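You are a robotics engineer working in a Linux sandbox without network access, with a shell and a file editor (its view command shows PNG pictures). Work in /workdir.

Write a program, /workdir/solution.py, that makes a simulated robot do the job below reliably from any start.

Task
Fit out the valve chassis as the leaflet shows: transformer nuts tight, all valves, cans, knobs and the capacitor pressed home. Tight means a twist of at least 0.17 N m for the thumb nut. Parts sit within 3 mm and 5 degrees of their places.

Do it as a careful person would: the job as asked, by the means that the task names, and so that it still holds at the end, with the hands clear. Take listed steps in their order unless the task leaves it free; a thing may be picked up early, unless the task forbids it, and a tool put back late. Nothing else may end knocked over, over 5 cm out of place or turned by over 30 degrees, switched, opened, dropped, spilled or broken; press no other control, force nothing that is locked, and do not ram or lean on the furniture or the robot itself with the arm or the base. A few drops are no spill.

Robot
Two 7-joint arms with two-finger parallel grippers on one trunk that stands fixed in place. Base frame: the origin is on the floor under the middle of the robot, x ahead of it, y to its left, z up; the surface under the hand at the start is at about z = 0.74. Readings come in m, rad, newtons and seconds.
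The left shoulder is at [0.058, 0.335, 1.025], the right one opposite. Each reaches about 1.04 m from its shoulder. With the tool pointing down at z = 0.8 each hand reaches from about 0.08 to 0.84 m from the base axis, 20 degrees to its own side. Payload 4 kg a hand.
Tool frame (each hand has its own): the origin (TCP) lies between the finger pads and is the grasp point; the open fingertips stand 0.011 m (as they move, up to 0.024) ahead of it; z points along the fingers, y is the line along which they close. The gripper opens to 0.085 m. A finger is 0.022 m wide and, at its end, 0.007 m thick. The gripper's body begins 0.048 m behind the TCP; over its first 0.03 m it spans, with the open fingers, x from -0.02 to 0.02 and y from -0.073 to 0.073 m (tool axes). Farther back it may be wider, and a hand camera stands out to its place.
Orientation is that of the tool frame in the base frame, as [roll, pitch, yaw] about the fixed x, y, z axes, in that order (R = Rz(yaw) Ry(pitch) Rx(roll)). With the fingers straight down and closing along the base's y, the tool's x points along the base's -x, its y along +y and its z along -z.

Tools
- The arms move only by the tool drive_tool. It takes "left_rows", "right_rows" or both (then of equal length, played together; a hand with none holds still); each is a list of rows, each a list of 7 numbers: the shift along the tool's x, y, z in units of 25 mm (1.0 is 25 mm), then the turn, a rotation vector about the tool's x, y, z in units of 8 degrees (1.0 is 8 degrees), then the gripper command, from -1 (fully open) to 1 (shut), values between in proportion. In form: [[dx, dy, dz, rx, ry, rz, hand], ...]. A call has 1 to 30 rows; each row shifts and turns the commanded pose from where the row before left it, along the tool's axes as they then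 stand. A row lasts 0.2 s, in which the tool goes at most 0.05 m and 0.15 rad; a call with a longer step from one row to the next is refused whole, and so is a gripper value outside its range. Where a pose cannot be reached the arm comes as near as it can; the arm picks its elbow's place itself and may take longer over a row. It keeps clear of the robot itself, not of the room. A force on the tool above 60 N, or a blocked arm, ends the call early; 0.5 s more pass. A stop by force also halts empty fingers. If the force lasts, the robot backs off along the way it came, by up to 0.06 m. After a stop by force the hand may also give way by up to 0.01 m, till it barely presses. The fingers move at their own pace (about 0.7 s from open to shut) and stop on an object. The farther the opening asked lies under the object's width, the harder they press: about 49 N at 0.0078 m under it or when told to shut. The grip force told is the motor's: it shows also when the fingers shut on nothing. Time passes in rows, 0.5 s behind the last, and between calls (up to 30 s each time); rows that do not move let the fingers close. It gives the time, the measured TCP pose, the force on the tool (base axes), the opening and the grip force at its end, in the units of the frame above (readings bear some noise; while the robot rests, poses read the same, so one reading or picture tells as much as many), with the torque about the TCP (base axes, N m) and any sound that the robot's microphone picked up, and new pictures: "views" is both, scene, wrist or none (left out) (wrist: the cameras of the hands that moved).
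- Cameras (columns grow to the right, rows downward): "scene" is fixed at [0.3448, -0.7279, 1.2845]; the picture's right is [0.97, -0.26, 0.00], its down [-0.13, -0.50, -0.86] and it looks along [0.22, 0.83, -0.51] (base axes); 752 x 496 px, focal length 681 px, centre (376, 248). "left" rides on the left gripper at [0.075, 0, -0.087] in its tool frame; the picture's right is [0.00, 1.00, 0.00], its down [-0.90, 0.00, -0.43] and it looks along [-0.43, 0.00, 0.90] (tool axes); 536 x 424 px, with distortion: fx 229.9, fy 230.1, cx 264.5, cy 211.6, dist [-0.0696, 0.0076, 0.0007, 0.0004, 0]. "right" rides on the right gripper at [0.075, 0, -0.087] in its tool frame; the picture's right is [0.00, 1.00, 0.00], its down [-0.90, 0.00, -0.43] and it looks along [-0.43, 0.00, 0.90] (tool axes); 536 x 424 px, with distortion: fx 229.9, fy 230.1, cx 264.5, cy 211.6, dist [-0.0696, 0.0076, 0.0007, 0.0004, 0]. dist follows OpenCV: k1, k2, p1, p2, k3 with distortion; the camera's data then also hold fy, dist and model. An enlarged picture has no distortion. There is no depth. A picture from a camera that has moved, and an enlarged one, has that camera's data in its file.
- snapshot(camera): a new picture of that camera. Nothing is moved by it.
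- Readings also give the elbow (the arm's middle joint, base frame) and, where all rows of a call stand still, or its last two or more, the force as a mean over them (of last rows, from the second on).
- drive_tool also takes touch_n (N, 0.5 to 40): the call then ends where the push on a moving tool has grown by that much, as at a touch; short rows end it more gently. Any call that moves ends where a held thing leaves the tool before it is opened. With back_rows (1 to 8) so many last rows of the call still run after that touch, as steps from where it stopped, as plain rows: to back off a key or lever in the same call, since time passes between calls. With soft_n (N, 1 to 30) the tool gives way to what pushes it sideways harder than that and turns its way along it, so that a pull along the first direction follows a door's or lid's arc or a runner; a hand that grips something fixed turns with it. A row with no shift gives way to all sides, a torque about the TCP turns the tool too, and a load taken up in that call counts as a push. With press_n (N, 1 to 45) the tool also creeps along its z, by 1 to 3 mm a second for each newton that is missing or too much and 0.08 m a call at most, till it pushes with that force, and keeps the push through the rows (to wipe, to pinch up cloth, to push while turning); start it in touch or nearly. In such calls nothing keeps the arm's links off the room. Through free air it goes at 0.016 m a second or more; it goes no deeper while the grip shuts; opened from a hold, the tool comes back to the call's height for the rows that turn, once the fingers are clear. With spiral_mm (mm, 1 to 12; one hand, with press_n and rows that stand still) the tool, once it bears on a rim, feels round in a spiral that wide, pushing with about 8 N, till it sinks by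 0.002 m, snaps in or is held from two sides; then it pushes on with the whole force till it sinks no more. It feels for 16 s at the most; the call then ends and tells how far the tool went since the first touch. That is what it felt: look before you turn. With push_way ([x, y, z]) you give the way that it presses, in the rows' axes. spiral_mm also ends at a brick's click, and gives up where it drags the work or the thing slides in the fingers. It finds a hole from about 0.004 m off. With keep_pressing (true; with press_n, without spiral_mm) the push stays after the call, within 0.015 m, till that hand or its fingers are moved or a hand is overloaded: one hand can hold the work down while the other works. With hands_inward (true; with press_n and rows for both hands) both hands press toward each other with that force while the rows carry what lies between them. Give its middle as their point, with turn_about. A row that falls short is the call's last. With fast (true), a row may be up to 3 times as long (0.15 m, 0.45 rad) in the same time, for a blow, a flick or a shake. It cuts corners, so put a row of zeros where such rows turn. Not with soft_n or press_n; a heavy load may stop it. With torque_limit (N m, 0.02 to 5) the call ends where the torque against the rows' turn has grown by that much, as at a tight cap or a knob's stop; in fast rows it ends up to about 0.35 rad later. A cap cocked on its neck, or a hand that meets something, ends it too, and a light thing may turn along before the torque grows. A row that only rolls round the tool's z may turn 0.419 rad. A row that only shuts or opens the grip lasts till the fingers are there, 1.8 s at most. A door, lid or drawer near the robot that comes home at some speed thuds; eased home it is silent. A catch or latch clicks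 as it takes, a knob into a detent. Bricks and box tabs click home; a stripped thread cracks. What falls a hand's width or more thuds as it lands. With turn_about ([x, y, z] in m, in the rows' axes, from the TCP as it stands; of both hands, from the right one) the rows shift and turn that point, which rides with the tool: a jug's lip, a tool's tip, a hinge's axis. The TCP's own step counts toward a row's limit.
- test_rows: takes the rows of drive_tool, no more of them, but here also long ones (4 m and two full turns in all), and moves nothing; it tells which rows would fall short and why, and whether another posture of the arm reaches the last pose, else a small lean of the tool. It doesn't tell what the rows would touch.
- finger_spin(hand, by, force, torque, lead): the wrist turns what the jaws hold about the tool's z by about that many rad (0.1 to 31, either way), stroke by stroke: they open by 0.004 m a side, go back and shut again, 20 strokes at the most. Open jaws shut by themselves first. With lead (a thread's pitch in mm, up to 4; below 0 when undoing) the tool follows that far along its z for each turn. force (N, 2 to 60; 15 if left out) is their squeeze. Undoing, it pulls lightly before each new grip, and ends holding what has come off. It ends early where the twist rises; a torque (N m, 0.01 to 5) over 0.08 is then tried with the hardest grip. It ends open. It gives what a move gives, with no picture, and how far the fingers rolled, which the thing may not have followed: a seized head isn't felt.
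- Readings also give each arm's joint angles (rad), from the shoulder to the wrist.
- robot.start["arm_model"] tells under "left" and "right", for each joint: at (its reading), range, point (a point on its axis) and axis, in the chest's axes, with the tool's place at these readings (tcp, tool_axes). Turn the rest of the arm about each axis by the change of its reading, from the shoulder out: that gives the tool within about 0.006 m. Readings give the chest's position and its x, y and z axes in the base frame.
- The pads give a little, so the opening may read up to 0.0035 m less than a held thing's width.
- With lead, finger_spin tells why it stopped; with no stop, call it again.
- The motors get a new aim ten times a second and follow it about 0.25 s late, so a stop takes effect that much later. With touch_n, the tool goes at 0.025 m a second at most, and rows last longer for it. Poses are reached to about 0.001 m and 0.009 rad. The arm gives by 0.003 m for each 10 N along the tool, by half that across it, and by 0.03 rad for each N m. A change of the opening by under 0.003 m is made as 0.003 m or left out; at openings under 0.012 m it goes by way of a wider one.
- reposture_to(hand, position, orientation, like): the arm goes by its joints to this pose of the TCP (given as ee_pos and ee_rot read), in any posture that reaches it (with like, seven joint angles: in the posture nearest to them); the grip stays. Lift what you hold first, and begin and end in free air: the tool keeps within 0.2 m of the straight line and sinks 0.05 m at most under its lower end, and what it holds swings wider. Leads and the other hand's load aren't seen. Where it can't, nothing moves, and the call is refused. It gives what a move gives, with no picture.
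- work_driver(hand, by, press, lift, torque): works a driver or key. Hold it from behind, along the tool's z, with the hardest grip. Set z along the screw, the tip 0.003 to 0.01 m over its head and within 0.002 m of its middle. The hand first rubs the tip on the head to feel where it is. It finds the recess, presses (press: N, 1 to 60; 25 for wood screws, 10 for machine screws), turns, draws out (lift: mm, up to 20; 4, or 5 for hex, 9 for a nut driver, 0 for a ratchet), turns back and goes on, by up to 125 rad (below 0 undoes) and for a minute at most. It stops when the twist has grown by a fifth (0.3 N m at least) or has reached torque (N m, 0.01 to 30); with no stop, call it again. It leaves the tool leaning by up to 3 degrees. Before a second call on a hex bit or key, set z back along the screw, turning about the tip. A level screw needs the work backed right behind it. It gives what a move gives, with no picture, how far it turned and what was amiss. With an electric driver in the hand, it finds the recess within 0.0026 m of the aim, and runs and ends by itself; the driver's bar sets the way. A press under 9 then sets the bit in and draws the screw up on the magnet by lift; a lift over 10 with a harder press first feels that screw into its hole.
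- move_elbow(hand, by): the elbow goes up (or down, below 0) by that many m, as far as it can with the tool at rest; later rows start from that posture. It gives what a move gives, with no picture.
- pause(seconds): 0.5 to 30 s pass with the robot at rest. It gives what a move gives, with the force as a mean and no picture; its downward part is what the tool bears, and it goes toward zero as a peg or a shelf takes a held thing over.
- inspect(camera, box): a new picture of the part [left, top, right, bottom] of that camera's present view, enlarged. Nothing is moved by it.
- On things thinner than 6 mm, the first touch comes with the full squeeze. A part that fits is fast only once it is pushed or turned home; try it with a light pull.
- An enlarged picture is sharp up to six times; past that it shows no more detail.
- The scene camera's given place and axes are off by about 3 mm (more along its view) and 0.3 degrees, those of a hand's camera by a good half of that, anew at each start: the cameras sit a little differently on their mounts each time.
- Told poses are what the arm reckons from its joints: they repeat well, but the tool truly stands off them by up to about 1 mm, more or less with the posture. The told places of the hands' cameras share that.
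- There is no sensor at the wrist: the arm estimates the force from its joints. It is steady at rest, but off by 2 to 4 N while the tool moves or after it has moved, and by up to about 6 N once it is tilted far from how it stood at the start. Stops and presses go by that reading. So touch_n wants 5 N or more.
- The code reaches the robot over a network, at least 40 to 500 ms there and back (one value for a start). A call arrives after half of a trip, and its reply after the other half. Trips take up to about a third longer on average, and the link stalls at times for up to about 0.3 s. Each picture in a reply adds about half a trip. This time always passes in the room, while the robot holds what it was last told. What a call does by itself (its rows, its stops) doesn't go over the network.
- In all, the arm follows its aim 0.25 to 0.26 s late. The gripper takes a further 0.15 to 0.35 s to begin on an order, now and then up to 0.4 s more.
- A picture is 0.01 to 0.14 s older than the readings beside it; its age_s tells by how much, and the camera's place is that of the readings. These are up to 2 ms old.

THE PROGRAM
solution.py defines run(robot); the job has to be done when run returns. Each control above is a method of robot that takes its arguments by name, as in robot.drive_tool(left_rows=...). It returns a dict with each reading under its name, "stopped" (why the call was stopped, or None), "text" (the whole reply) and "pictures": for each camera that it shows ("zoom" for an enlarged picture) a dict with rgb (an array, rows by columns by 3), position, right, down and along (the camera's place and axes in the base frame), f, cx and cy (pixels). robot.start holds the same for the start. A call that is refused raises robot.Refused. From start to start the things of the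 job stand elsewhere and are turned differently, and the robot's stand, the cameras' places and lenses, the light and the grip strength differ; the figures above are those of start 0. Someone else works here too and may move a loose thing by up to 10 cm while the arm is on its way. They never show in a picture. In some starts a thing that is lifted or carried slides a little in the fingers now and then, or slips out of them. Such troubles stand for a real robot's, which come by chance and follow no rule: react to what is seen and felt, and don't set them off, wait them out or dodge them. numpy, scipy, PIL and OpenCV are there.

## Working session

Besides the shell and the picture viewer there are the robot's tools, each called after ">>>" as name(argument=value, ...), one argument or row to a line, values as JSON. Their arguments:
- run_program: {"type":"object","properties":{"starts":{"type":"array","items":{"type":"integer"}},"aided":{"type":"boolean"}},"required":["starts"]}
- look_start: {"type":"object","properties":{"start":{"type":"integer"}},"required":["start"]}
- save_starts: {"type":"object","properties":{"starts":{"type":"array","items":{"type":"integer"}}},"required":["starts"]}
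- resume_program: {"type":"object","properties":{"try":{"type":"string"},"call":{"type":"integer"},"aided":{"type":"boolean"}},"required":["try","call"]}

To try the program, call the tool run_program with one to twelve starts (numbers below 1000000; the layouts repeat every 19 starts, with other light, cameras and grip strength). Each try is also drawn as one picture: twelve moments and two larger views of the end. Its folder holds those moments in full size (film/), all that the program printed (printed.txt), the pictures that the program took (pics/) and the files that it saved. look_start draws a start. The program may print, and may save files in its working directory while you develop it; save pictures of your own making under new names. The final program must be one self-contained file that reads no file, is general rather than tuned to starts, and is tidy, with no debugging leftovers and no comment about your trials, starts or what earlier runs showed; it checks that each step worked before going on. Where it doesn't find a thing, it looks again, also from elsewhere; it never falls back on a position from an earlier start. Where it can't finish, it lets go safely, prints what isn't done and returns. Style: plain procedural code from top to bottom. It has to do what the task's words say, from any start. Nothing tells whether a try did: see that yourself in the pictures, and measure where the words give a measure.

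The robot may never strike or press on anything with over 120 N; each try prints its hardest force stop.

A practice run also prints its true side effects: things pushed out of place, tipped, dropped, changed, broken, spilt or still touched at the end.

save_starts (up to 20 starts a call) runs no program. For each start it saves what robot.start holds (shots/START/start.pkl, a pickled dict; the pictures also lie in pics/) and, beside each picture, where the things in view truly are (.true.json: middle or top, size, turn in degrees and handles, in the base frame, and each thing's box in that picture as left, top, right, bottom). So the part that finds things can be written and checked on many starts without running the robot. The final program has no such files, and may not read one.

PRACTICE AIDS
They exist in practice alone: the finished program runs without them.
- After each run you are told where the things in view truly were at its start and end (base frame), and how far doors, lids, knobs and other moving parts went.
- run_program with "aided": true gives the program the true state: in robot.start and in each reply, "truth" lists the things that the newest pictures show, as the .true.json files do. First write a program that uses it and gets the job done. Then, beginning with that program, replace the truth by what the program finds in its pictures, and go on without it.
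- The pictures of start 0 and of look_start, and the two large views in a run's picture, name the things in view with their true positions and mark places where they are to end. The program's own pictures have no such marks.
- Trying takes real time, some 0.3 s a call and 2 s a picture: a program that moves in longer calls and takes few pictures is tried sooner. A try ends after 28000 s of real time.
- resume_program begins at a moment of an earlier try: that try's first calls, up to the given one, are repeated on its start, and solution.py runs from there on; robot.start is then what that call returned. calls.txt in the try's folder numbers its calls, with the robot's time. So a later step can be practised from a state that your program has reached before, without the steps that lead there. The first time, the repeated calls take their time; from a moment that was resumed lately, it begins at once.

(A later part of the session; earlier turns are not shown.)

>>> run_program(
  starts=[436,437,438,439,440,441,442,443,444,445,446,447],
)

```text
start 436: the program ran to its end; ended at 1260 s after 500 calls; force stops 0; side effects: none; picture: runs/053_start436/film.png
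truly, at the start (base frame, m): valve chassis middle [0.558, -0.012, 0.785], turned -1.0 degrees; mains transformer middle [0.662, 0.139, 0.758], turned -10.0 degrees; small valve middle [0.786, -0.412, 0.749], turned -64.0 degrees; small valve middle [0.853, -0.354, 0.749], turned 161.0 degrees; small valve middle [0.755, -0.36, 0.749], turned 134.0 degrees; tall valve middle [0.768, -0.028, 0.751], turned -118.0 degrees; tall valve middle [0.656, -0.482, 0.751], turned -77.0 degrees; tall valve middle [0.68, -0.335, 0.785], turned -90.0 degrees; large valve middle [0.484, -0.303, 0.755], turned 121.0 degrees; copper coil can middle [0.445, 0.136, 0.753], turned -153.0 degrees; copper coil can middle [0.746, 0.397, 0.753], turned 55.0 degrees; smoothing capacitor middle [0.785, 0.277, 0.755], turned -22.0 degrees; screening can middle [0.782, -0.313, 0.753], turned -168.0 degrees; screening can middle [0.671, -0.143, 0.753], turned -156.0 degrees; screening can middle [0.785, -0.202, 0.753], turned -87.0 degrees; control knob middle [0.509, 0.368, 0.749], turned 64.0 degrees
truly, at the end (base frame, m): valve chassis middle [0.557, -0.012, 0.785], turned -1.0 degrees; mains transformer middle [0.45, 0.017, 0.804], turned 179.0 degrees; small valve middle [0.517, -0.013, 0.813], turned -129.0 degrees; small valve middle [0.677, -0.017, 0.813], turned -115.0 degrees; small valve middle [0.597, -0.015, 0.813], turned -99.0 degrees; tall valve middle [0.679, 0.037, 0.824], turned -110.0 degrees; tall valve middle [0.629, 0.038, 0.824], turned -100.0 degrees; tall valve middle [0.579, 0.039, 0.824], turned -50.0 degrees; large valve middle [0.52, 0.041, 0.832], turned -99.0 degrees; copper coil can middle [0.637, -0.016, 0.816], turned -121.0 degrees; copper coil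 can middle [0.557, -0.014, 0.816], turned 118.0 degrees; smoothing capacitor middle [0.448, -0.063, 0.82], turned 131.0 degrees; screening can middle [0.517, -0.013, 0.816], turned -137.0 degrees; screening can middle [0.597, -0.015, 0.816], turned -177.0 degrees; screening can middle [0.677, -0.017, 0.816], turned -124.0 degrees; control knob middle [0.656, -0.071, 0.799], turned 76.0 degrees
Setback: the nut slipped out of the fingers.
Setback: the jaws did not close on a nut.

start 437: the program ran to its end; ended at 1216 s after 419 calls; force stops 0; side effects: none; picture: runs/053_start437/film.png
truly, at the start (base frame, m): valve chassis middle [0.501, 0.113, 0.785], turned -25.0 degrees; mains transformer middle [0.465, 0.385, 0.758], turned 105.0 degrees; small valve middle [0.691, -0.149, 0.749], turned -67.0 degrees; small valve middle [0.557, -0.062, 0.749], turned -121.0 degrees; small valve middle [0.492, -0.157, 0.749], turned 144.0 degrees; tall valve middle [0.636, -0.053, 0.751], turned 53.0 degrees; tall valve middle [0.769, 0.176, 0.751], turned -60.0 degrees; tall valve middle [0.749, -0.289, 0.751], turned 79.0 degrees; large valve middle [0.707, -0.202, 0.755], turned -34.0 degrees; copper coil can middle [0.594, 0.305, 0.753], turned -7.0 degrees; copper coil can middle [0.527, 0.346, 0.753], turned -176.0 degrees; smoothing capacitor middle [0.688, 0.335, 0.755], turned 72.0 degrees; screening can middle [0.755, -0.054, 0.753], turned 115.0 degrees; screening can middle [0.824, -0.148, 0.753], turned -110.0 degrees; screening can middle [0.724, 0.049, 0.753], turned 45.0 degrees; control knob middle [0.821, 0.428, 0.749], turned -37.0 degrees
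truly, at the end (base frame, m): valve chassis middle [0.501, 0.113, 0.785], turned -25.0 degrees; mains transformer middle [0.414, 0.182, 0.804], turned 155.0 degrees; small valve middle [0.608, 0.061, 0.813], turned -137.0 degrees; small valve middle [0.536, 0.095, 0.813], turned 132.0 degrees; small valve middle [0.464, 0.128, 0.813], turned 163.0 degrees; tall valve middle [0.632, 0.11, 0.824], turned -103.0 degrees; tall valve middle [0.586, 0.131, 0.824], turned -103.0 degrees; tall valve middle [0.541, 0.152, 0.824], turned -93.0 degrees; large valve middle [0.489, 0.177, 0.832], turned 178.0 degrees; copper coil can middle [0.5, 0.112, 0.816], turned 103.0 degrees; copper coil can middle [0.573, 0.078, 0.816], turned -157.0 degrees; smoothing capacitor middle [0.38, 0.11, 0.82], turned 140.0 degrees; screening can middle [0.536, 0.095, 0.816], turned 126.0 degrees; screening can middle [0.609, 0.061, 0.816], turned -155.0 degrees; screening can middle [0.464, 0.128, 0.816], turned 129.0 degrees; control knob middle [0.568, 0.019, 0.799], turned -27.0 degrees

start 438: the program ran to its end; ended at 1154 s after 443 calls; force stops 0; side effects: none; picture: runs/053_start438/film.png
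truly, at the start (base frame, m): valve chassis middle [0.495, 0.169, 0.785], turned 6.0 degrees; mains transformer middle [0.744, 0.549, 0.758], turned 105.0 degrees; small valve middle [0.618, -0.305, 0.749], turned 53.0 degrees; small valve middle [0.781, -0.007, 0.749], turned -94.0 degrees; small valve middle [0.785, -0.235, 0.749], turned 27.0 degrees; tall valve middle [0.535, -0.308, 0.751], turned -122.0 degrees; tall valve middle [0.704, -0.236, 0.751], turned -101.0 degrees; tall valve middle [0.487, -0.031, 0.751], turned -112.0 degrees; large valve middle [0.4, -0.117, 0.755], turned -84.0 degrees; copper coil can middle [0.478, 0.433, 0.753], turned 34.0 degrees; copper coil can middle [0.724, 0.232, 0.753], turned -10.0 degrees; smoothing capacitor middle [0.689, 0.425, 0.755], turned -84.0 degrees; screening can middle [0.723, -0.341, 0.753], turned -126.0 degrees; screening can middle [0.492, -0.131, 0.753], turned 143.0 degrees; screening can middle [0.724, -0.157, 0.753], turned -143.0 degrees; control knob middle [0.5, 0.346, 0.749], turned -28.0 degrees
truly, at the end (base frame, m): valve chassis middle [0.494, 0.169, 0.785], turned 6.0 degrees; mains transformer middle [0.384, 0.183, 0.804], turned -174.0 degrees; small valve middle [0.455, 0.162, 0.813], turned -120.0 degrees; small valve middle [0.614, 0.18, 0.813], turned -95.0 degrees; tall valve middle [0.607, 0.234, 0.824], turned -89.0 degrees; tall valve middle [0.508, 0.223, 0.824], turned -77.0 degrees; tall valve middle [0.558, 0.228, 0.824], turned -77.0 degrees; large valve middle [0.451, 0.216, 0.832], turned 163.0 degrees; copper coil can middle [0.574, 0.175, 0.816], turned 126.0 degrees; copper coil can middle [0.494, 0.167, 0.816], turned 127.0 degrees; smoothing capacitor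 middle [0.393, 0.103, 0.82], turned 141.0 degrees; screening can middle [0.534, 0.171, 0.816], turned -159.0 degrees; screening can middle [0.455, 0.162, 0.816], turned 141.0 degrees; screening can middle [0.614, 0.18, 0.816], turned -128.0 degrees; control knob middle [0.6, 0.123, 0.799], turned -51.0 degrees; control knob middle [0.52, 0.114, 0.799], turned -145.0 degrees

start 439: the program ran to its end; ended at 1192 s after 423 calls; force stops 0; side effects: none; picture: runs/053_start439/film.png
truly, at the start (base frame, m): valve chassis middle [0.59, 0.1, 0.785], turned -90.0 degrees; mains transformer middle [0.681, 0.383, 0.758], turned -94.0 degrees; small valve middle [0.414, -0.037, 0.749], turned 122.0 degrees; small valve middle [0.717, 0.057, 0.749], turned 85.0 degrees; small valve middle [0.721, -0.113, 0.749], turned 119.0 degrees; tall valve middle [0.719, -0.041, 0.751], turned 75.0 degrees; tall valve middle [0.64, -0.393, 0.751], turned -79.0 degrees; tall valve middle [0.746, -0.206, 0.751], turned 93.0 degrees; large valve middle [0.404, 0.023, 0.755], turned 138.0 degrees; copper coil can middle [0.656, 0.458, 0.753], turned -173.0 degrees; copper coil can middle [0.458, 0.171, 0.753], turned 87.0 degrees; smoothing capacitor middle [0.734, 0.177, 0.755], turned 32.0 degrees; screening can middle [0.4, -0.341, 0.753], turned -150.0 degrees; screening can middle [0.825, -0.268, 0.753], turned 0.0 degrees; screening can middle [0.81, -0.137, 0.753], turned -41.0 degrees; control knob middle [0.547, 0.592, 0.749], turned -58.0 degrees
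truly, at the end (base frame, m): valve chassis middle [0.59, 0.1, 0.785], turned -90.0 degrees; mains transformer middle [0.616, 0.209, 0.804], turned -90.0 degrees; small valve middle [0.588, 0.14, 0.813], turned -82.0 degrees; small valve middle [0.588, 0.06, 0.813], turned -98.0 degrees; tall valve middle [0.642, -0.02, 0.824], turned -100.0 degrees; tall valve middle [0.642, 0.08, 0.824], turned -112.0 degrees; tall valve middle [0.642, 0.03, 0.824], turned -113.0 degrees; large valve middle [0.642, 0.138, 0.832], turned -82.0 degrees; copper coil can middle [0.588, 0.02, 0.816], turned 149.0 degrees; copper coil can middle [0.588, 0.1, 0.816], turned -163.0 degrees; smoothing capacitor middle [0.536, 0.208, 0.82], turned 135.0 degrees; screening can middle [0.588, 0.06, 0.816], turned -132.0 degrees; screening can middle [0.588, 0.14, 0.816], turned -105.0 degrees; screening can middle [0.588, -0.02, 0.816], turned -107.0 degrees; control knob middle [0.533, 0.08, 0.799], turned -78.0 degrees; control knob middle [0.533, 0.0, 0.799], turned -52.0 degrees

start 440: the program ran to its end; ended at 1237 s after 446 calls; force stops 0; side effects: none; picture: runs/053_start440/film.png
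truly, at the start (base frame, m): valve chassis middle [0.647, -0.003, 0.785], turned -106.0 degrees; mains transformer middle [0.694, 0.471, 0.758], turned 85.0 degrees; small valve middle [0.789, -0.361, 0.749], turned 99.0 degrees; small valve middle [0.482, 0.009, 0.749], turned -173.0 degrees; small valve middle [0.72, -0.434, 0.749], turned 142.0 degrees; tall valve middle [0.506, -0.183, 0.751], turned -16.0 degrees; tall valve middle [0.75, -0.474, 0.751], turned -149.0 degrees; tall valve middle [0.75, -0.326, 0.751], turned -118.0 degrees; large valve middle [0.814, -0.461, 0.755], turned -124.0 degrees; copper coil can middle [0.715, 0.395, 0.753], turned 64.0 degrees; copper coil can middle [0.392, 0.246, 0.753], turned 61.0 degrees; smoothing capacitor middle [0.609, 0.183, 0.756], turned -66.0 degrees; screening can middle [0.447, -0.332, 0.753], turned -64.0 degrees; screening can middle [0.75, -0.225, 0.753], turned 78.0 degrees; screening can middle [0.527, -0.504, 0.753], turned -41.0 degrees; control knob middle [0.478, 0.264, 0.749], turned 0.0 degrees
truly, at the end (base frame, m): valve chassis middle [0.647, -0.003, 0.785], turned -105.0 degrees; mains transformer middle [0.7, 0.094, 0.804], turned 75.0 degrees; small valve middle [0.612, -0.118, 0.813], turned 127.0 degrees; small valve middle [0.634, -0.041, 0.813], turned 142.0 degrees; small valve middle [0.655, 0.036, 0.813], turned -142.0 degrees; tall valve middle [0.691, -0.036, 0.824], turned 155.0 degrees; tall valve middle [0.665, -0.132, 0.824], turned -128.0 degrees; tall valve middle [0.678, -0.084, 0.824], turned -143.0 degrees; large valve middle [0.707, 0.02, 0.832], turned -97.0 degrees; copper coil can middle [0.623, -0.079, 0.816], turned 131.0 degrees; copper coil can middle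 [0.645, -0.002, 0.816], turned -166.0 degrees; smoothing capacitor middle [0.623, 0.116, 0.82], turned 40.0 degrees; screening can middle [0.634, -0.041, 0.816], turned -121.0 degrees; screening can middle [0.613, -0.118, 0.816], turned -136.0 degrees; screening can middle [0.655, 0.036, 0.816], turned -119.0 degrees; control knob middle [0.586, -0.007, 0.799], turned -50.0 degrees

start 441: the program ran to its end; ended at 1190 s after 456 calls; force stops 0; side effects: none; picture: runs/053_start441/film.png
truly, at the start (base frame, m): valve chassis middle [0.432, 0.127, 0.785], turned -144.0 degrees; mains transformer middle [0.748, 0.517, 0.758], turned -109.0 degrees; small valve middle [0.727, 0.031, 0.749], turned 84.0 degrees; small valve middle [0.506, -0.24, 0.749], turned 171.0 degrees; small valve middle [0.756, -0.163, 0.749], turned 78.0 degrees; tall valve middle [0.68, -0.164, 0.751], turned -163.0 degrees; tall valve middle [0.699, -0.292, 0.751], turned 64.0 degrees; tall valve middle [0.765, -0.248, 0.751], turned 64.0 degrees; large valve middle [0.457, -0.141, 0.755], turned -2.0 degrees; copper coil can middle [0.733, 0.267, 0.753], turned 149.0 degrees; copper coil can middle [0.724, 0.358, 0.753], turned -118.0 degrees; smoothing capacitor middle [0.72, 0.149, 0.755], turned 12.0 degrees; screening can middle [0.669, -0.405, 0.753], turned 119.0 degrees; screening can middle [0.65, -0.007, 0.753], turned -135.0 degrees; screening can middle [0.753, -0.037, 0.753], turned 78.0 degrees; control knob middle [0.636, 0.538, 0.749], turned -100.0 degrees
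truly, at the end (base frame, m): valve chassis middle [0.432, 0.126, 0.785], turned -144.0 degrees; mains transformer middle [0.536, 0.168, 0.804], turned 36.0 degrees; small valve middle [0.334, 0.057, 0.813], turned -166.0 degrees; small valve middle [0.463, 0.152, 0.813], turned -164.0 degrees; small valve middle [0.399, 0.105, 0.813], turned -91.0 degrees; tall valve middle [0.366, 0.014, 0.824], turned -76.0 degrees; tall valve middle [0.447, 0.073, 0.824], turned -77.0 degrees; tall valve middle [0.406, 0.043, 0.824], turned -64.0 degrees; large valve middle [0.493, 0.107, 0.832], turned 164.0 degrees; copper coil can middle [0.366, 0.081, 0.816], turned 99.0 degrees; copper coil can middle [0.431, 0.128, 0.816], turned 157.0 degrees; smoothing capacitor middle [0.488, 0.233, 0.82], turned 140.0 degrees; screening can middle [0.399, 0.105, 0.816], turned -129.0 degrees; screening can middle [0.464, 0.152, 0.816], turned -113.0 degrees; screening can middle [0.334, 0.058, 0.816], turned 159.0 degrees; control knob middle [0.318, 0.114, 0.799], turned -104.0 degrees

start 442: the program ran to its end; ended at 1178 s after 409 calls; force stops 0; side effects: none; picture: runs/053_start442/film.png
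truly, at the start (base frame, m): valve chassis middle [0.499, 0.186, 0.785], turned 80.0 degrees; mains transformer middle [0.722, 0.63, 0.758], turned -38.0 degrees; small valve middle [0.57, -0.307, 0.749], turned 157.0 degrees; small valve middle [0.67, 0.072, 0.749], turned 130.0 degrees; small valve middle [0.652, 0.012, 0.749], turned 66.0 degrees; tall valve middle [0.492, -0.013, 0.751], turned -88.0 degrees; tall valve middle [0.726, 0.161, 0.751], turned 36.0 degrees; tall valve middle [0.831, -0.216, 0.751], turned 46.0 degrees; large valve middle [0.83, -0.292, 0.755], turned -40.0 degrees; copper coil can middle [0.645, 0.129, 0.753], turned 31.0 degrees; copper coil can middle [0.68, 0.461, 0.753], turned -177.0 degrees; smoothing capacitor middle [0.665, 0.539, 0.755], turned -23.0 degrees; screening can middle [0.353, -0.038, 0.753], turned -18.0 degrees; screening can middle [0.655, -0.369, 0.753], turned 81.0 degrees; screening can middle [0.767, -0.038, 0.753], turned 63.0 degrees; control knob middle [0.651, 0.222, 0.749], turned -141.0 degrees
truly, at the end (base frame, m): valve chassis middle [0.499, 0.186, 0.785], turned 79.0 degrees; mains transformer middle [0.454, 0.085, 0.804], turned 80.0 degrees; small valve middle [0.493, 0.146, 0.813], turned 132.0 degrees; small valve middle [0.508, 0.225, 0.813], turned -78.0 degrees; tall valve middle [0.451, 0.215, 0.824], turned -123.0 degrees; tall valve middle [0.469, 0.313, 0.824], turned 177.0 degrees; tall valve middle [0.46, 0.265, 0.824], turned -78.0 degrees; large valve middle [0.441, 0.158, 0.832], turned -160.0 degrees; copper coil can middle [0.501, 0.186, 0.816], turned 156.0 degrees; copper coil can middle [0.515, 0.264, 0.816], turned 139.0 degrees; smoothing capacitor middle [0.531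, 0.069, 0.82], turned 124.0 degrees; screening can middle [0.508, 0.225, 0.816], turned -100.0 degrees; screening can middle [0.493, 0.146, 0.816], turned -115.0 degrees; screening can middle [0.523, 0.304, 0.816], turned -112.0 degrees; control knob middle [0.558, 0.195, 0.799], turned -142.0 degrees; control knob middle [0.573, 0.274, 0.799], turned 68.0 degrees

start 443: the program ran to its end; ended at 1143 s after 408 calls; force stops 0; side effects: none; picture: runs/053_start443/film.png
truly, at the start (base frame, m): valve chassis middle [0.519, 0.024, 0.785], turned -3.0 degrees; mains transformer middle [0.846, 0.338, 0.758], turned 90.0 degrees; small valve middle [0.659, -0.169, 0.749], turned 101.0 degrees; small valve middle [0.477, -0.116, 0.749], turned -175.0 degrees; small valve middle [0.495, -0.217, 0.749], turned -42.0 degrees; tall valve middle [0.593, -0.461, 0.751], turned 32.0 degrees; tall valve middle [0.699, -0.427, 0.751], turned -139.0 degrees; tall valve middle [0.495, -0.27, 0.751], turned 145.0 degrees; large valve middle [0.769, -0.176, 0.755], turned 27.0 degrees; copper coil can middle [0.514, 0.315, 0.753], turned 88.0 degrees; copper coil can middle [0.485, 0.185, 0.753], turned 57.0 degrees; smoothing capacitor middle [0.371, 0.236, 0.755], turned -135.0 degrees; screening can middle [0.831, -0.334, 0.753], turned -48.0 degrees; screening can middle [0.717, -0.306, 0.753], turned 161.0 degrees; screening can middle [0.738, -0.08, 0.753], turned 157.0 degrees; control knob middle [0.769, 0.009, 0.749], turned -29.0 degrees
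truly, at the end (base frame, m): valve chassis middle [0.518, 0.024, 0.785], turned -3.0 degrees; mains transformer middle [0.411, 0.056, 0.804], turned 177.0 degrees; small valve middle [0.478, 0.024, 0.813], turned -130.0 degrees; small valve middle [0.558, 0.02, 0.813], turned 170.0 degrees; small valve middle [0.638, 0.016, 0.813], turned -119.0 degrees; tall valve middle [0.54, 0.075, 0.824], turned -103.0 degrees; tall valve middle [0.591, 0.072, 0.824], turned -100.0 degrees; tall valve middle [0.641, 0.069, 0.824], turned -73.0 degrees; large valve middle [0.483, 0.078, 0.832], turned -89.0 degrees; copper coil can middle [0.598, 0.017, 0.816], turned 70.0 degrees; copper coil can middle [0.518, 0.022, 0.816], turned 119.0 degrees; smoothing capacitor middle [0.407, -0.024, 0.82], turned -143.0 degrees; screening can middle [0.638, 0.015, 0.816], turned -124.0 degrees; screening can middle [0.478, 0.024, 0.816], turned -153.0 degrees; screening can middle [0.558, 0.02, 0.816], turned -153.0 degrees; control knob middle [0.615, -0.039, 0.799], turned -92.0 degrees

start 444: the program ran to its end; ended at 1217 s after 468 calls; force stops 0; side effects: none; picture: runs/053_start444/film.png
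truly, at the start (base frame, m): valve chassis middle [0.514, 0.19, 0.785], turned -3.0 degrees; mains transformer middle [0.745, 0.612, 0.758], turned -2.0 degrees; small valve middle [0.555, 0.061, 0.749], turned 50.0 degrees; small valve middle [0.486, -0.133, 0.749], turned 118.0 degrees; small valve middle [0.699, -0.213, 0.749], turned -18.0 degrees; tall valve middle [0.739, -0.041, 0.751], turned 79.0 degrees; tall valve middle [0.551, -0.32, 0.751], turned -23.0 degrees; tall valve middle [0.501, -0.066, 0.751], turned 60.0 degrees; large valve middle [0.853, -0.223, 0.755], turned -138.0 degrees; copper coil can middle [0.483, 0.349, 0.753], turned -15.0 degrees; copper coil can middle [0.707, 0.238, 0.753], turned -106.0 degrees; smoothing capacitor middle [0.673, 0.524, 0.755], turned -35.0 degrees; screening can middle [0.616, 0.039, 0.753], turned 71.0 degrees; screening can middle [0.825, -0.126, 0.753], turned 41.0 degrees; screening can middle [0.618, -0.346, 0.753], turned -49.0 degrees; control knob middle [0.737, 0.35, 0.749], turned -79.0 degrees
truly, at the end (base frame, m): valve chassis middle [0.514, 0.19, 0.785], turned -3.0 degrees; mains transformer middle [0.408, 0.222, 0.804], turned -2.0 degrees; small valve middle [0.474, 0.19, 0.813], turned -130.0 degrees; small valve middle [0.554, 0.186, 0.813], turned -85.0 degrees; small valve middle [0.634, 0.182, 0.813], turned -116.0 degrees; tall valve middle [0.637, 0.236, 0.824], turned -59.0 degrees; tall valve middle [0.537, 0.241, 0.824], turned -86.0 degrees; tall valve middle [0.587, 0.239, 0.824], turned -86.0 degrees; large valve middle [0.479, 0.244, 0.832], turned -96.0 degrees; copper coil can middle [0.514, 0.188, 0.816], turned 117.0 degrees; copper coil can middle [0.594,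 0.184, 0.816], turned -156.0 degrees; smoothing capacitor middle [0.404, 0.141, 0.82], turned 147.0 degrees; screening can middle [0.554, 0.186, 0.816], turned -168.0 degrees; screening can middle [0.634, 0.182, 0.816], turned -138.0 degrees; screening can middle [0.474, 0.19, 0.816], turned -152.0 degrees; control knob middle [0.611, 0.128, 0.799], turned -71.0 degrees
Setback: the jaws did not close on a nut.

start 445: the program ran to its end; ended at 1290 s after 470 calls; force stops 0; side effects: none; picture: runs/053_start445/film.png
truly, at the start (base frame, m): valve chassis middle [0.59, 0.0, 0.785], turned -90.0 degrees; mains transformer middle [0.708, 0.21, 0.758], turned -154.0 degrees; small valve middle [0.725, -0.153, 0.749], turned -34.0 degrees; small valve middle [0.751, -0.298, 0.749], turned -12.0 degrees; small valve middle [0.711, -0.328, 0.749], turned -38.0 degrees; tall valve middle [0.747, -0.429, 0.751], turned 155.0 degrees; tall valve middle [0.762, -0.04, 0.751], turned 8.0 degrees; tall valve middle [0.8, -0.269, 0.751], turned 161.0 degrees; large valve middle [0.373, -0.309, 0.755], turned -26.0 degrees; copper coil can middle [0.521, 0.204, 0.753], turned -29.0 degrees; copper coil can middle [0.517, 0.45, 0.753], turned 175.0 degrees; smoothing capacitor middle [0.716, 0.32, 0.755], turned -10.0 degrees; screening can middle [0.737, 0.051, 0.753], turned 93.0 degrees; screening can middle [0.747, -0.1, 0.753], turned -77.0 degrees; screening can middle [0.751, -0.353, 0.753], turned 10.0 degrees; control knob middle [0.752, 0.381, 0.749], turned -47.0 degrees
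truly, at the end (base frame, m): valve chassis middle [0.59, 0.0, 0.785], turned -90.0 degrees; mains transformer middle [0.616, 0.107, 0.804], turned -90.0 degrees; small valve middle [0.588, -0.04, 0.813], turned -97.0 degrees; small valve middle [0.588, -0.12, 0.813], turned 128.0 degrees; tall valve middle [0.642, -0.02, 0.824], turned -112.0 degrees; tall valve middle [0.642, -0.07, 0.824], turned 112.0 degrees; tall valve middle [0.642, -0.12, 0.824], turned -139.0 degrees; large valve middle [0.641, 0.039, 0.832], turned -108.0 degrees; copper coil can middle [0.588, -0.08, 0.816], turned -177.0 degrees; copper coil can middle [0.588, 0.0, 0.816], turned 176.0 degrees; smoothing capacitor middle [0.536, 0.108, 0.82], turned 140.0 degrees; screening can middle [0.588, -0.12, 0.816], turned 105.0 degrees; screening can middle [0.588, -0.04, 0.816], turned -115.0 degrees; screening can middle [0.588, 0.04, 0.816], turned -120.0 degrees; control knob middle [0.533, -0.1, 0.799], turned -32.0 degrees; control knob middle [0.533, -0.02, 0.799], turned 159.0 degrees
Setback: the jaws did not close on a nut.

start 446: the program ran to its end; ended at 1193 s after 445 calls; force stops 0; side effects: none; picture: runs/053_start446/film.png
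truly, at the start (base frame, m): valve chassis middle [0.558, 0.105, 0.785], turned -99.0 degrees; mains transformer middle [0.759, 0.478, 0.758], turned -23.0 degrees; small valve middle [0.719, -0.045, 0.749], turned 99.0 degrees; small valve middle [0.77, -0.335, 0.749], turned 61.0 degrees; small valve middle [0.499, -0.239, 0.749], turned -87.0 degrees; tall valve middle [0.838, -0.3, 0.751], turned 7.0 degrees; tall valve middle [0.733, 0.067, 0.751], turned -18.0 degrees; tall valve middle [0.753, -0.142, 0.751], turned -79.0 degrees; large valve middle [0.494, -0.295, 0.755], turned 88.0 degrees; copper coil can middle [0.728, 0.231, 0.753], turned 75.0 degrees; copper coil can middle [0.491, 0.442, 0.753], turned 16.0 degrees; smoothing capacitor middle [0.668, 0.369, 0.755], turned -65.0 degrees; screening can middle [0.689, -0.105, 0.753], turned 64.0 degrees; screening can middle [0.786, -0.198, 0.753], turned 167.0 degrees; screening can middle [0.785, -0.275, 0.753], turned -10.0 degrees; control knob middle [0.585, 0.558, 0.749], turned 104.0 degrees
truly, at the end (base frame, m): valve chassis middle [0.558, 0.105, 0.785], turned -99.0 degrees; mains transformer middle [0.6, 0.208, 0.804], turned 81.0 degrees; small valve middle [0.537, -0.013, 0.813], turned -97.0 degrees; small valve middle [0.55, 0.066, 0.813], turned -80.0 degrees; small valve middle [0.562, 0.145, 0.813], turned -92.0 degrees; tall valve middle [0.591, -0.021, 0.824], turned -109.0 degrees; tall valve middle [0.598, 0.028, 0.824], turned 161.0 degrees; tall valve middle [0.606, 0.078, 0.824], turned -122.0 degrees; large valve middle [0.614, 0.136, 0.832], turned -137.0 degrees; copper coil can middle [0.556, 0.105, 0.816], turned -155.0 degrees; copper coil can middle [0.544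, 0.026, 0.816], turned 140.0 degrees; smoothing capacitor middle [0.52, 0.22, 0.82], turned 142.0 degrees; screening can middle [0.538, -0.013, 0.816], turned -128.0 degrees; screening can middle [0.562, 0.145, 0.816], turned -84.0 degrees; screening can middle [0.55, 0.066, 0.816], turned -102.0 degrees; control knob middle [0.498, 0.094, 0.799], turned 91.0 degrees
Setback: the jaws did not close on a screening can.

start 447: the program ran to its end; ended at 1308 s after 422 calls; force stops 0; side effects: none; picture: runs/053_start447/film.png
truly, at the start (base frame, m): valve chassis middle [0.467, 0.119, 0.785], turned 49.0 degrees; mains transformer middle [0.67, 0.511, 0.758], turned 90.0 degrees; small valve middle [0.706, -0.346, 0.749], turned 91.0 degrees; small valve middle [0.709, -0.003, 0.749], turned 63.0 degrees; small valve middle [0.758, -0.303, 0.749], turned 65.0 degrees; tall valve middle [0.748, -0.185, 0.751], turned -133.0 degrees; tall valve middle [0.487, -0.267, 0.751], turned -146.0 degrees; tall valve middle [0.633, -0.373, 0.751], turned -163.0 degrees; large valve middle [0.842, -0.218, 0.755], turned 134.0 degrees; copper coil can middle [0.862, 0.419, 0.753], turned -27.0 degrees; copper coil can middle [0.689, 0.306, 0.753], turned 123.0 degrees; smoothing capacitor middle [0.478, 0.542, 0.755], turned 42.0 degrees; screening can middle [0.731, 0.153, 0.753], turned -75.0 degrees; screening can middle [0.471, -0.102, 0.753], turned 93.0 degrees; screening can middle [0.704, -0.249, 0.769], turned -97.0 degrees; control knob middle [0.716, 0.413, 0.749], turned -75.0 degrees
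truly, at the end (base frame, m): valve chassis middle [0.467, 0.12, 0.785], turned 49.0 degrees; mains transformer middle [0.376, 0.054, 0.804], turned 49.0 degrees; small valve middle [0.546, 0.209, 0.813], turned -67.0 degrees; small valve middle [0.494, 0.148, 0.813], turned -94.0 degrees; tall valve middle [0.473, 0.207, 0.824], turned -64.0 degrees; tall valve middle [0.506, 0.244, 0.824], turned -64.0 degrees; tall valve middle [0.44, 0.169, 0.824], turned -63.0 degrees; large valve middle [0.402, 0.125, 0.832], turned -93.0 degrees; copper coil can middle [0.52, 0.179, 0.816], turned 120.0 degrees; copper coil can middle [0.468, 0.118, 0.816], turned 116.0 degrees; smoothing capacitor middle [0.436, 0.002, 0.82], turned 138.0 degrees; screening can middle [0.547, 0.209, 0.816], turned 168.0 degrees; screening can middle [0.494, 0.148, 0.816], turned 80.0 degrees; screening can middle [0.442, 0.088, 0.816], turned -18.0 degrees; control knob middle [0.523, 0.097, 0.799], turned -90.0 degrees; control knob middle [0.575, 0.158, 0.799], turned 126.0 degrees
```

```bash
cd /workdir && cat tmp/endcheck.py && python3 tmp/endcheck.py 053 '{"436":[0.45,0.017],"437":[0.414,0.182],"438":[0.384,0.183],"439":[0.616,0.209],"440":[0.7,0.094],"441":[0.536,0.168],"442":[0.454,0.085],"443":[0.411,0.056],"444":[0.408,0.222],"445":[0.616,0.107],"446":[0.6,0.208],"447":[0.376,0.054]}'; for d in runs/053_*; do echo "== $d"; cat $d/printed.txt; done
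```

```text
import sys,glob,json
import numpy as np,cv2
# endcheck.py RUN '{"start":[transformer x,y]}' -> tmp/m.png (nuts), tmp/end.png (last film frames)
run=sys.argv[1];T=json.loads(sys.argv[2]);L=[];E=[]
for s,(x,y) in T.items():
    d=f'/workdir/runs/{run}_start{s}'
    calls=[l.split() for l in open(d+'/calls.txt')]
    last=max(i for i,c in enumerate(calls) if 'finger_spin' in c)
    seen=sum('inspect' in c for c in calls[:last])
    fs=sorted(glob.glob(d+'/pics/*_zoom.json'),key=lambda f:int(f.split('/')[-1].split('_')[0]))[seen:]
    best=None
    for f in fs:
        c=json.load(open(f));R=np.array([c['right'],c['down'],c['along']]);p=R@(np.array([x,y,.825])-c['position'])
        if p[2]<.05: continue
        u,v=p[:2]/p[2]*c['f']+[c['cx'],c['cy']];h=.05*c['f']/p[2]
        if h*.7<u<536-h*.7 and h*.7<v<280-h*.5 and (best is None or h>best[0]): best=h,u,v,f
    if best is None: print(s,'none');L.append(np.zeros((260,260,3),np.uint8))
    else:
        h,u,v,f=best;im=cv2.imread(f[:-4]+'png');k=130/h
        im=cv2.warpAffine(im,np.float32([[k,0,130-k*u],[0,k,130-k*v]]),(260,260),flags=cv2.INTER_CUBIC);cv2.putText(im,s,(3,14),0,.5,(0,0,255),2);L.append(im)
    o=cv2.imread(sorted(glob.glob(d+'/film/11_*.png'))[0])[70:330,90:510].copy();cv2.putText(o,s,(3,20),0,.6,(0,255,255),2);E.append(o)
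while len(L)%4: L.append(0*L[0])
while len(E)%3: E.append(0*E[0])
cv2.imwrite('/workdir/tmp/m.png',np.vstack([np.hstack(L[i:i+4]) for i in range(0,len(L),4)]))
cv2.imwrite('/workdir/tmp/end.png',np.vstack([np.hstack(E[i:i+3]) for i in range(0,len(E),3)]))
443 none
== runs/053_start436
Setback: the nut slipped out of the fingers.
Setback: the jaws did not close on a nut.
== runs/053_start437
== runs/053_start438
== runs/053_start439
== runs/053_start440
== runs/053_start441
== runs/053_start442
== runs/053_start443
== runs/053_start444
Setback: the jaws did not close on a nut.
== runs/053_start445
Setback: the jaws did not close on a nut.
== runs/053_start446
Setback: the jaws did not close on a screening can.
== runs/053_start447
```

View /workdir/tmp/m.png

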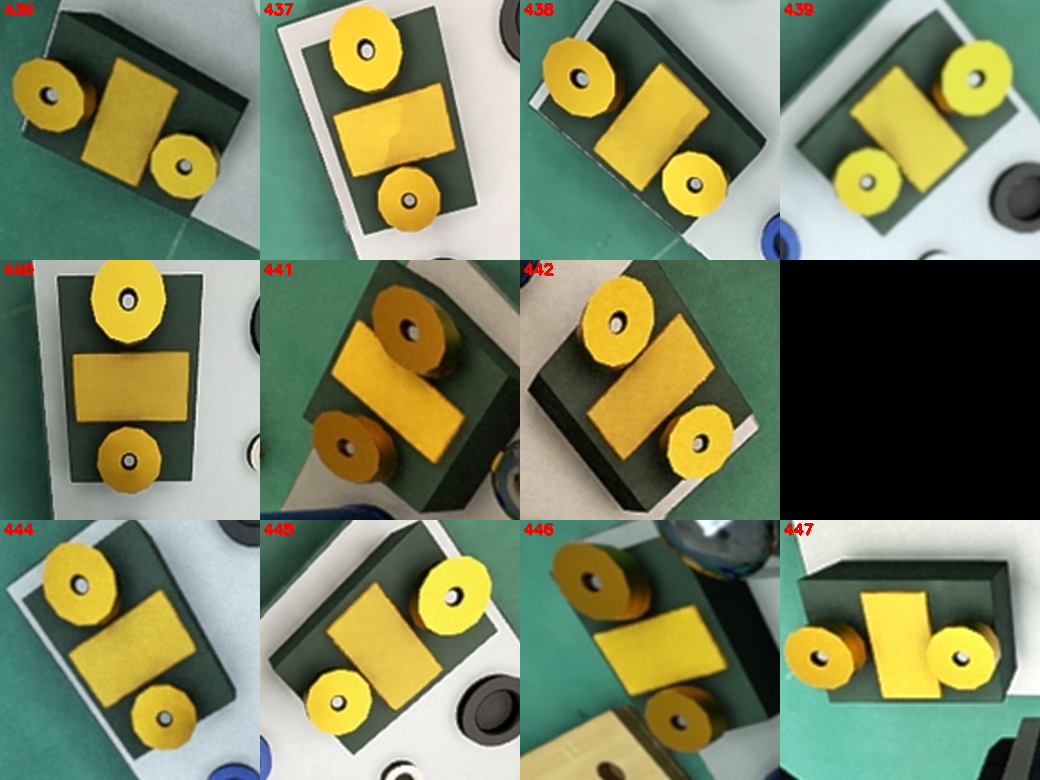

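View /workdir/tmp/end.png

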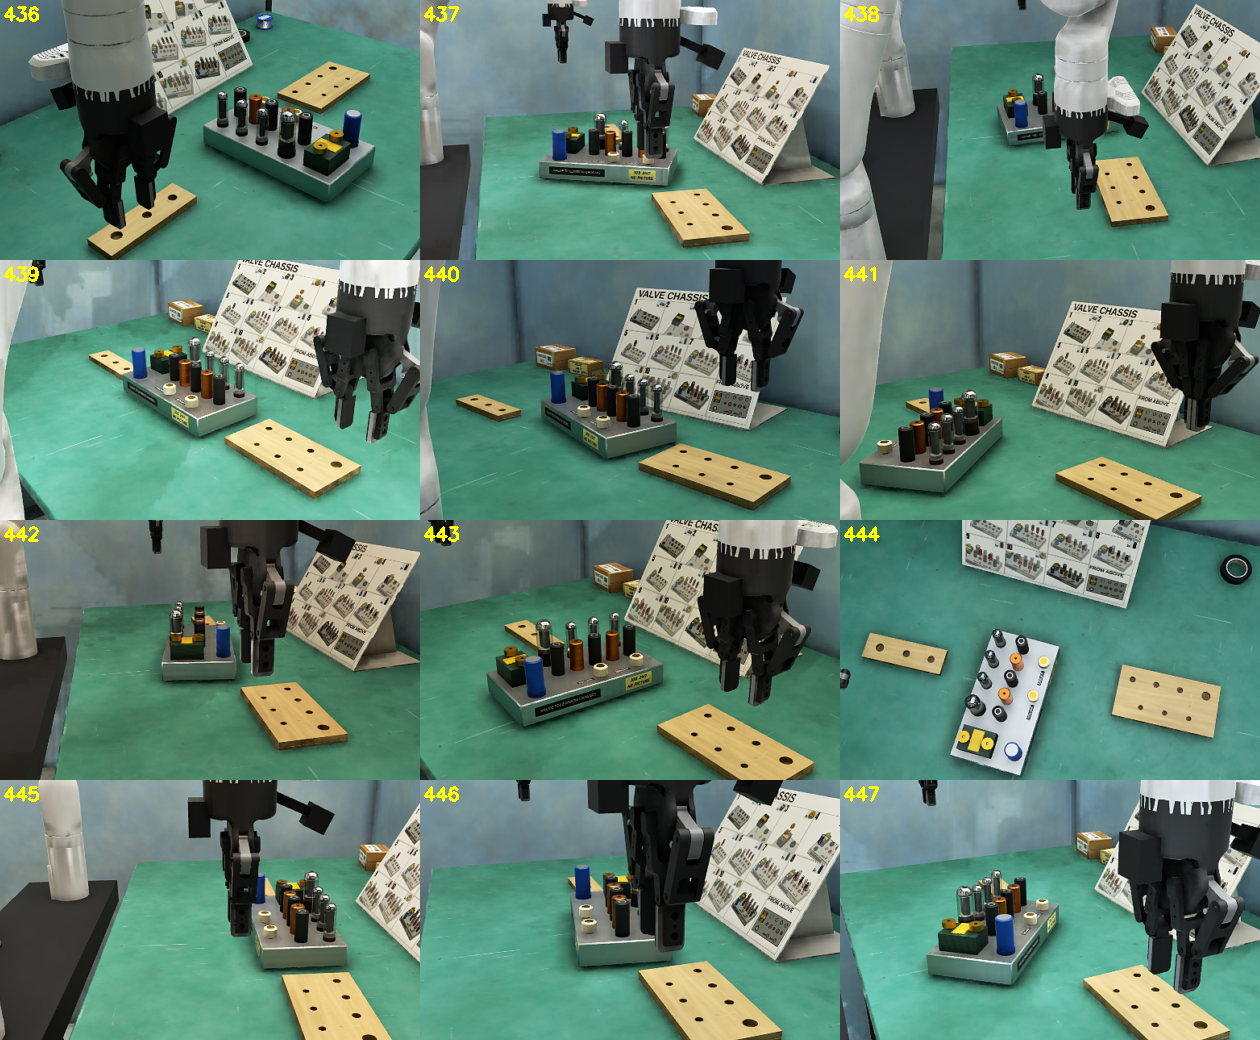

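```bash
cd /workdir && ls runs/053_start443/film runs/053_start443/pics | tail -40; tail -12 runs/053_start443/calls.txt; grep -n finger_spin runs/053_start443/calls.txt | cut -c1-200; sed -n '/^def run(/,$p' solution.py
```

```text
282_zoom.json
282_zoom.png
291_zoom.json
291_zoom.png
293_zoom.json
293_zoom.png
306_zoom.json
306_zoom.png
315_zoom.json
315_zoom.png
317_zoom.json
317_zoom.png
332_zoom.json
332_zoom.png
341_zoom.json
341_zoom.png
344_zoom.json
344_zoom.png
356_zoom.json
356_zoom.png
365_zoom.json
365_zoom.png
368_zoom.json
368_zoom.png
381_zoom.json
381_zoom.png
390_zoom.json
390_zoom.png
392_zoom.json
392_zoom.png
404_zoom.json
404_zoom.png
413_zoom.json
413_zoom.png
419_zoom.json
419_zoom.png
428_zoom.json
428_zoom.png
434_zoom.json
434_zoom.png
397 1126.0 s drive_tool
398 1126.1 s inspect
399 1127.0 s drive_tool
400 1128.0 s drive_tool
401 1129.7 s drive_tool
402 1131.3 s drive_tool
403 1132.5 s drive_tool
404 1135.1 s drive_tool
405 1136.3 s drive_tool
406 1137.8 s drive_tool
407 1139.6 s drive_tool
408 1143.4 s drive_tool
64:64 189.3 s finger_spin
65:65 249.2 s finger_spin
66:66 301.2 s finger_spin
82:82 389.6 s finger_spin
83:83 449.6 s finger_spin
84:84 502.3 s finger_spin
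def run(robot):
    """Take the leaflet's steps one by one. After any setback, look the whole bench over and try again."""
    job = SimpleNamespace(robot=robot, now=robot.start, chassis=None, furniture=[], loose=[], fitted=[], wall=0.67,
                          ghosts=[], failed_grasps=[], unreached=[], sweeps=0, calibrated=False, give=np.zeros(3),
                          turned=0.0, mount={hand: np.zeros(6) for hand in HANDS}, hold=dict.fromkeys(HANDS),
                          opening=dict.fromkeys(HANDS, FULL_OPEN))
    job.aim = {hand: pose_of(job, hand) for hand in HANDS}
    unsure, setbacks = True, 0
    while len(job.fitted) < len(STEPS) and setbacks < 12:
        try:
            if unsure:
                free_hands(job)
                survey(job)
            fit_part(job, *STEPS[len(job.fitted)])
            unsure, setbacks = False, 0
        except (Trouble, robot.Refused) as trouble:
            print(f"Setback: {trouble}.")
            unsure, setbacks = True, setbacks + 1
    for kind, _ in STEPS[len(job.fitted):]:
        print(f"Not done: {kind}.")
    try:
        free_hands(job)
        travel(job, {hand: parked(job, hand) for hand in HANDS})
    except (Trouble, robot.Refused) as trouble:
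        print(f"The hands are not clear: {trouble}.")
```

View /workdir/runs/053_start443/film.png

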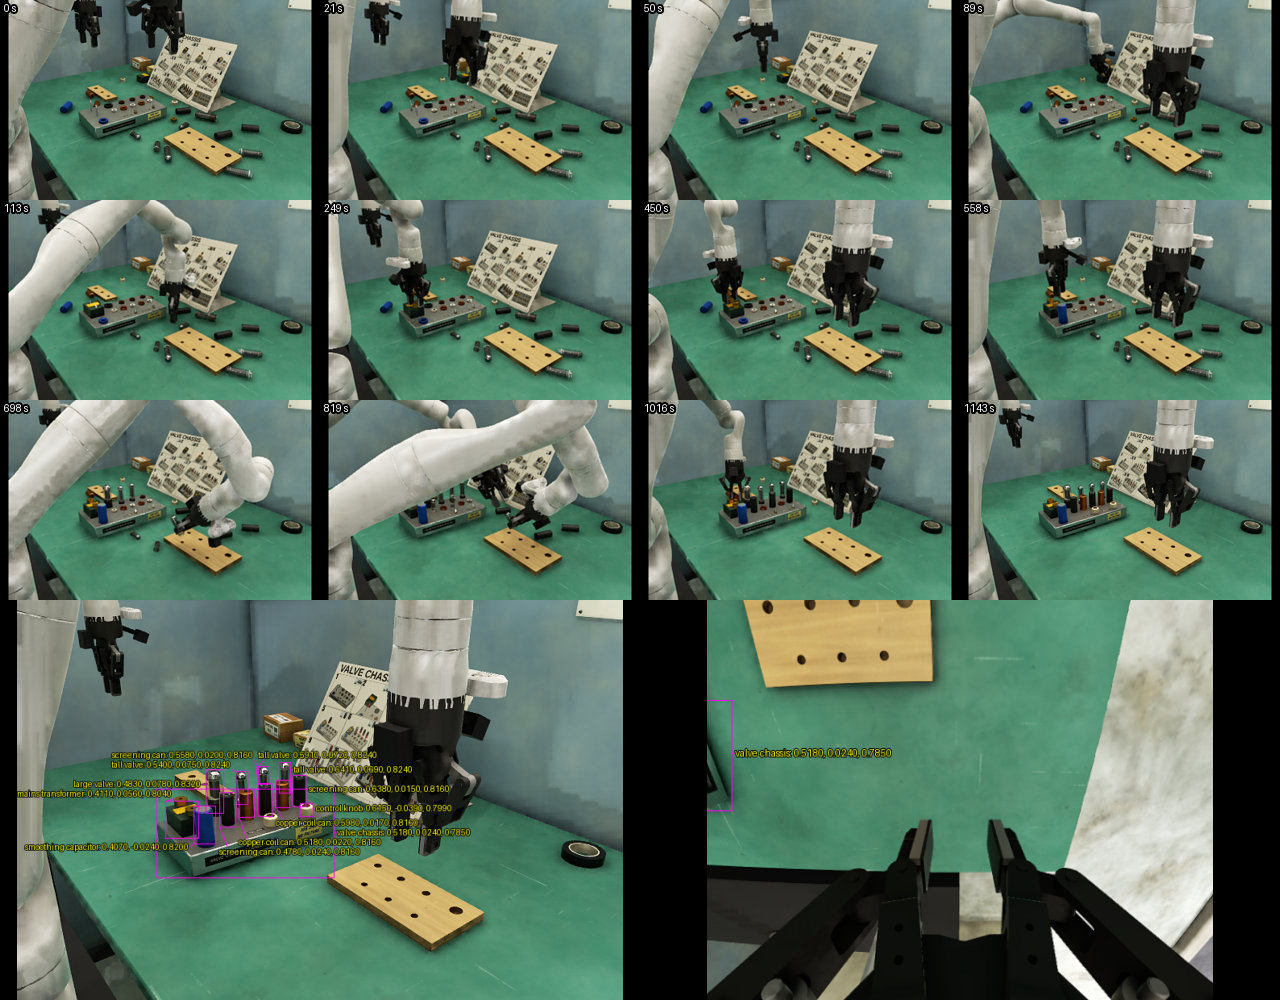

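```bash
cd /workdir && grep -n "^STEPS" -A12 solution.py | head -30; python3 - <<'EOF'
import glob,json,numpy as np,cv2
L=[]
for s in (436,437,440,441,443,444,446):
    fs=sorted(glob.glob(f'runs/053_start{s}/pics/*_zoom.png'),key=lambda f:int(f.split('/')[-1].split('_')[0]))
    im=cv2.imread(fs[-1]); im=cv2.resize(im,(420,220)); cv2.putText(im,f'{s} last',(3,14),0,.5,(0,0,255),2); L.append(im)
o=cv2.imread(sorted(glob.glob('runs/053_start443/film/11_*.png'))[0])
L.append(cv2.resize(o[190:300,150:360],(420,220),interpolation=cv2.INTER_CUBIC))
L.append(0*L[0])
cv2.imwrite('tmp/m.png',np.vstack([np.hstack(L[i:i+3]) for i in range(0,9,3)]))
EOF
```

```text
239:STEPS = [(kind, (*at, base + 500 * SHAPES[kind].length)) for kind, places, base in LEAFLET for at in places]
240-
241-
242-def thing(kind, centre, axes):
243-    return SimpleNamespace(kind=kind, centre=np.array(centre, float), axes=axes, fit=-1.0)
244-
245-
246-def spot_on(item, x, y, z):
247-    """A point given in mm in a thing's frame."""
248-    return item.centre + np.array([x, y, z]).T @ item.axes.T / 1000
249-
250-
251-def half_height(kind, axes):
```

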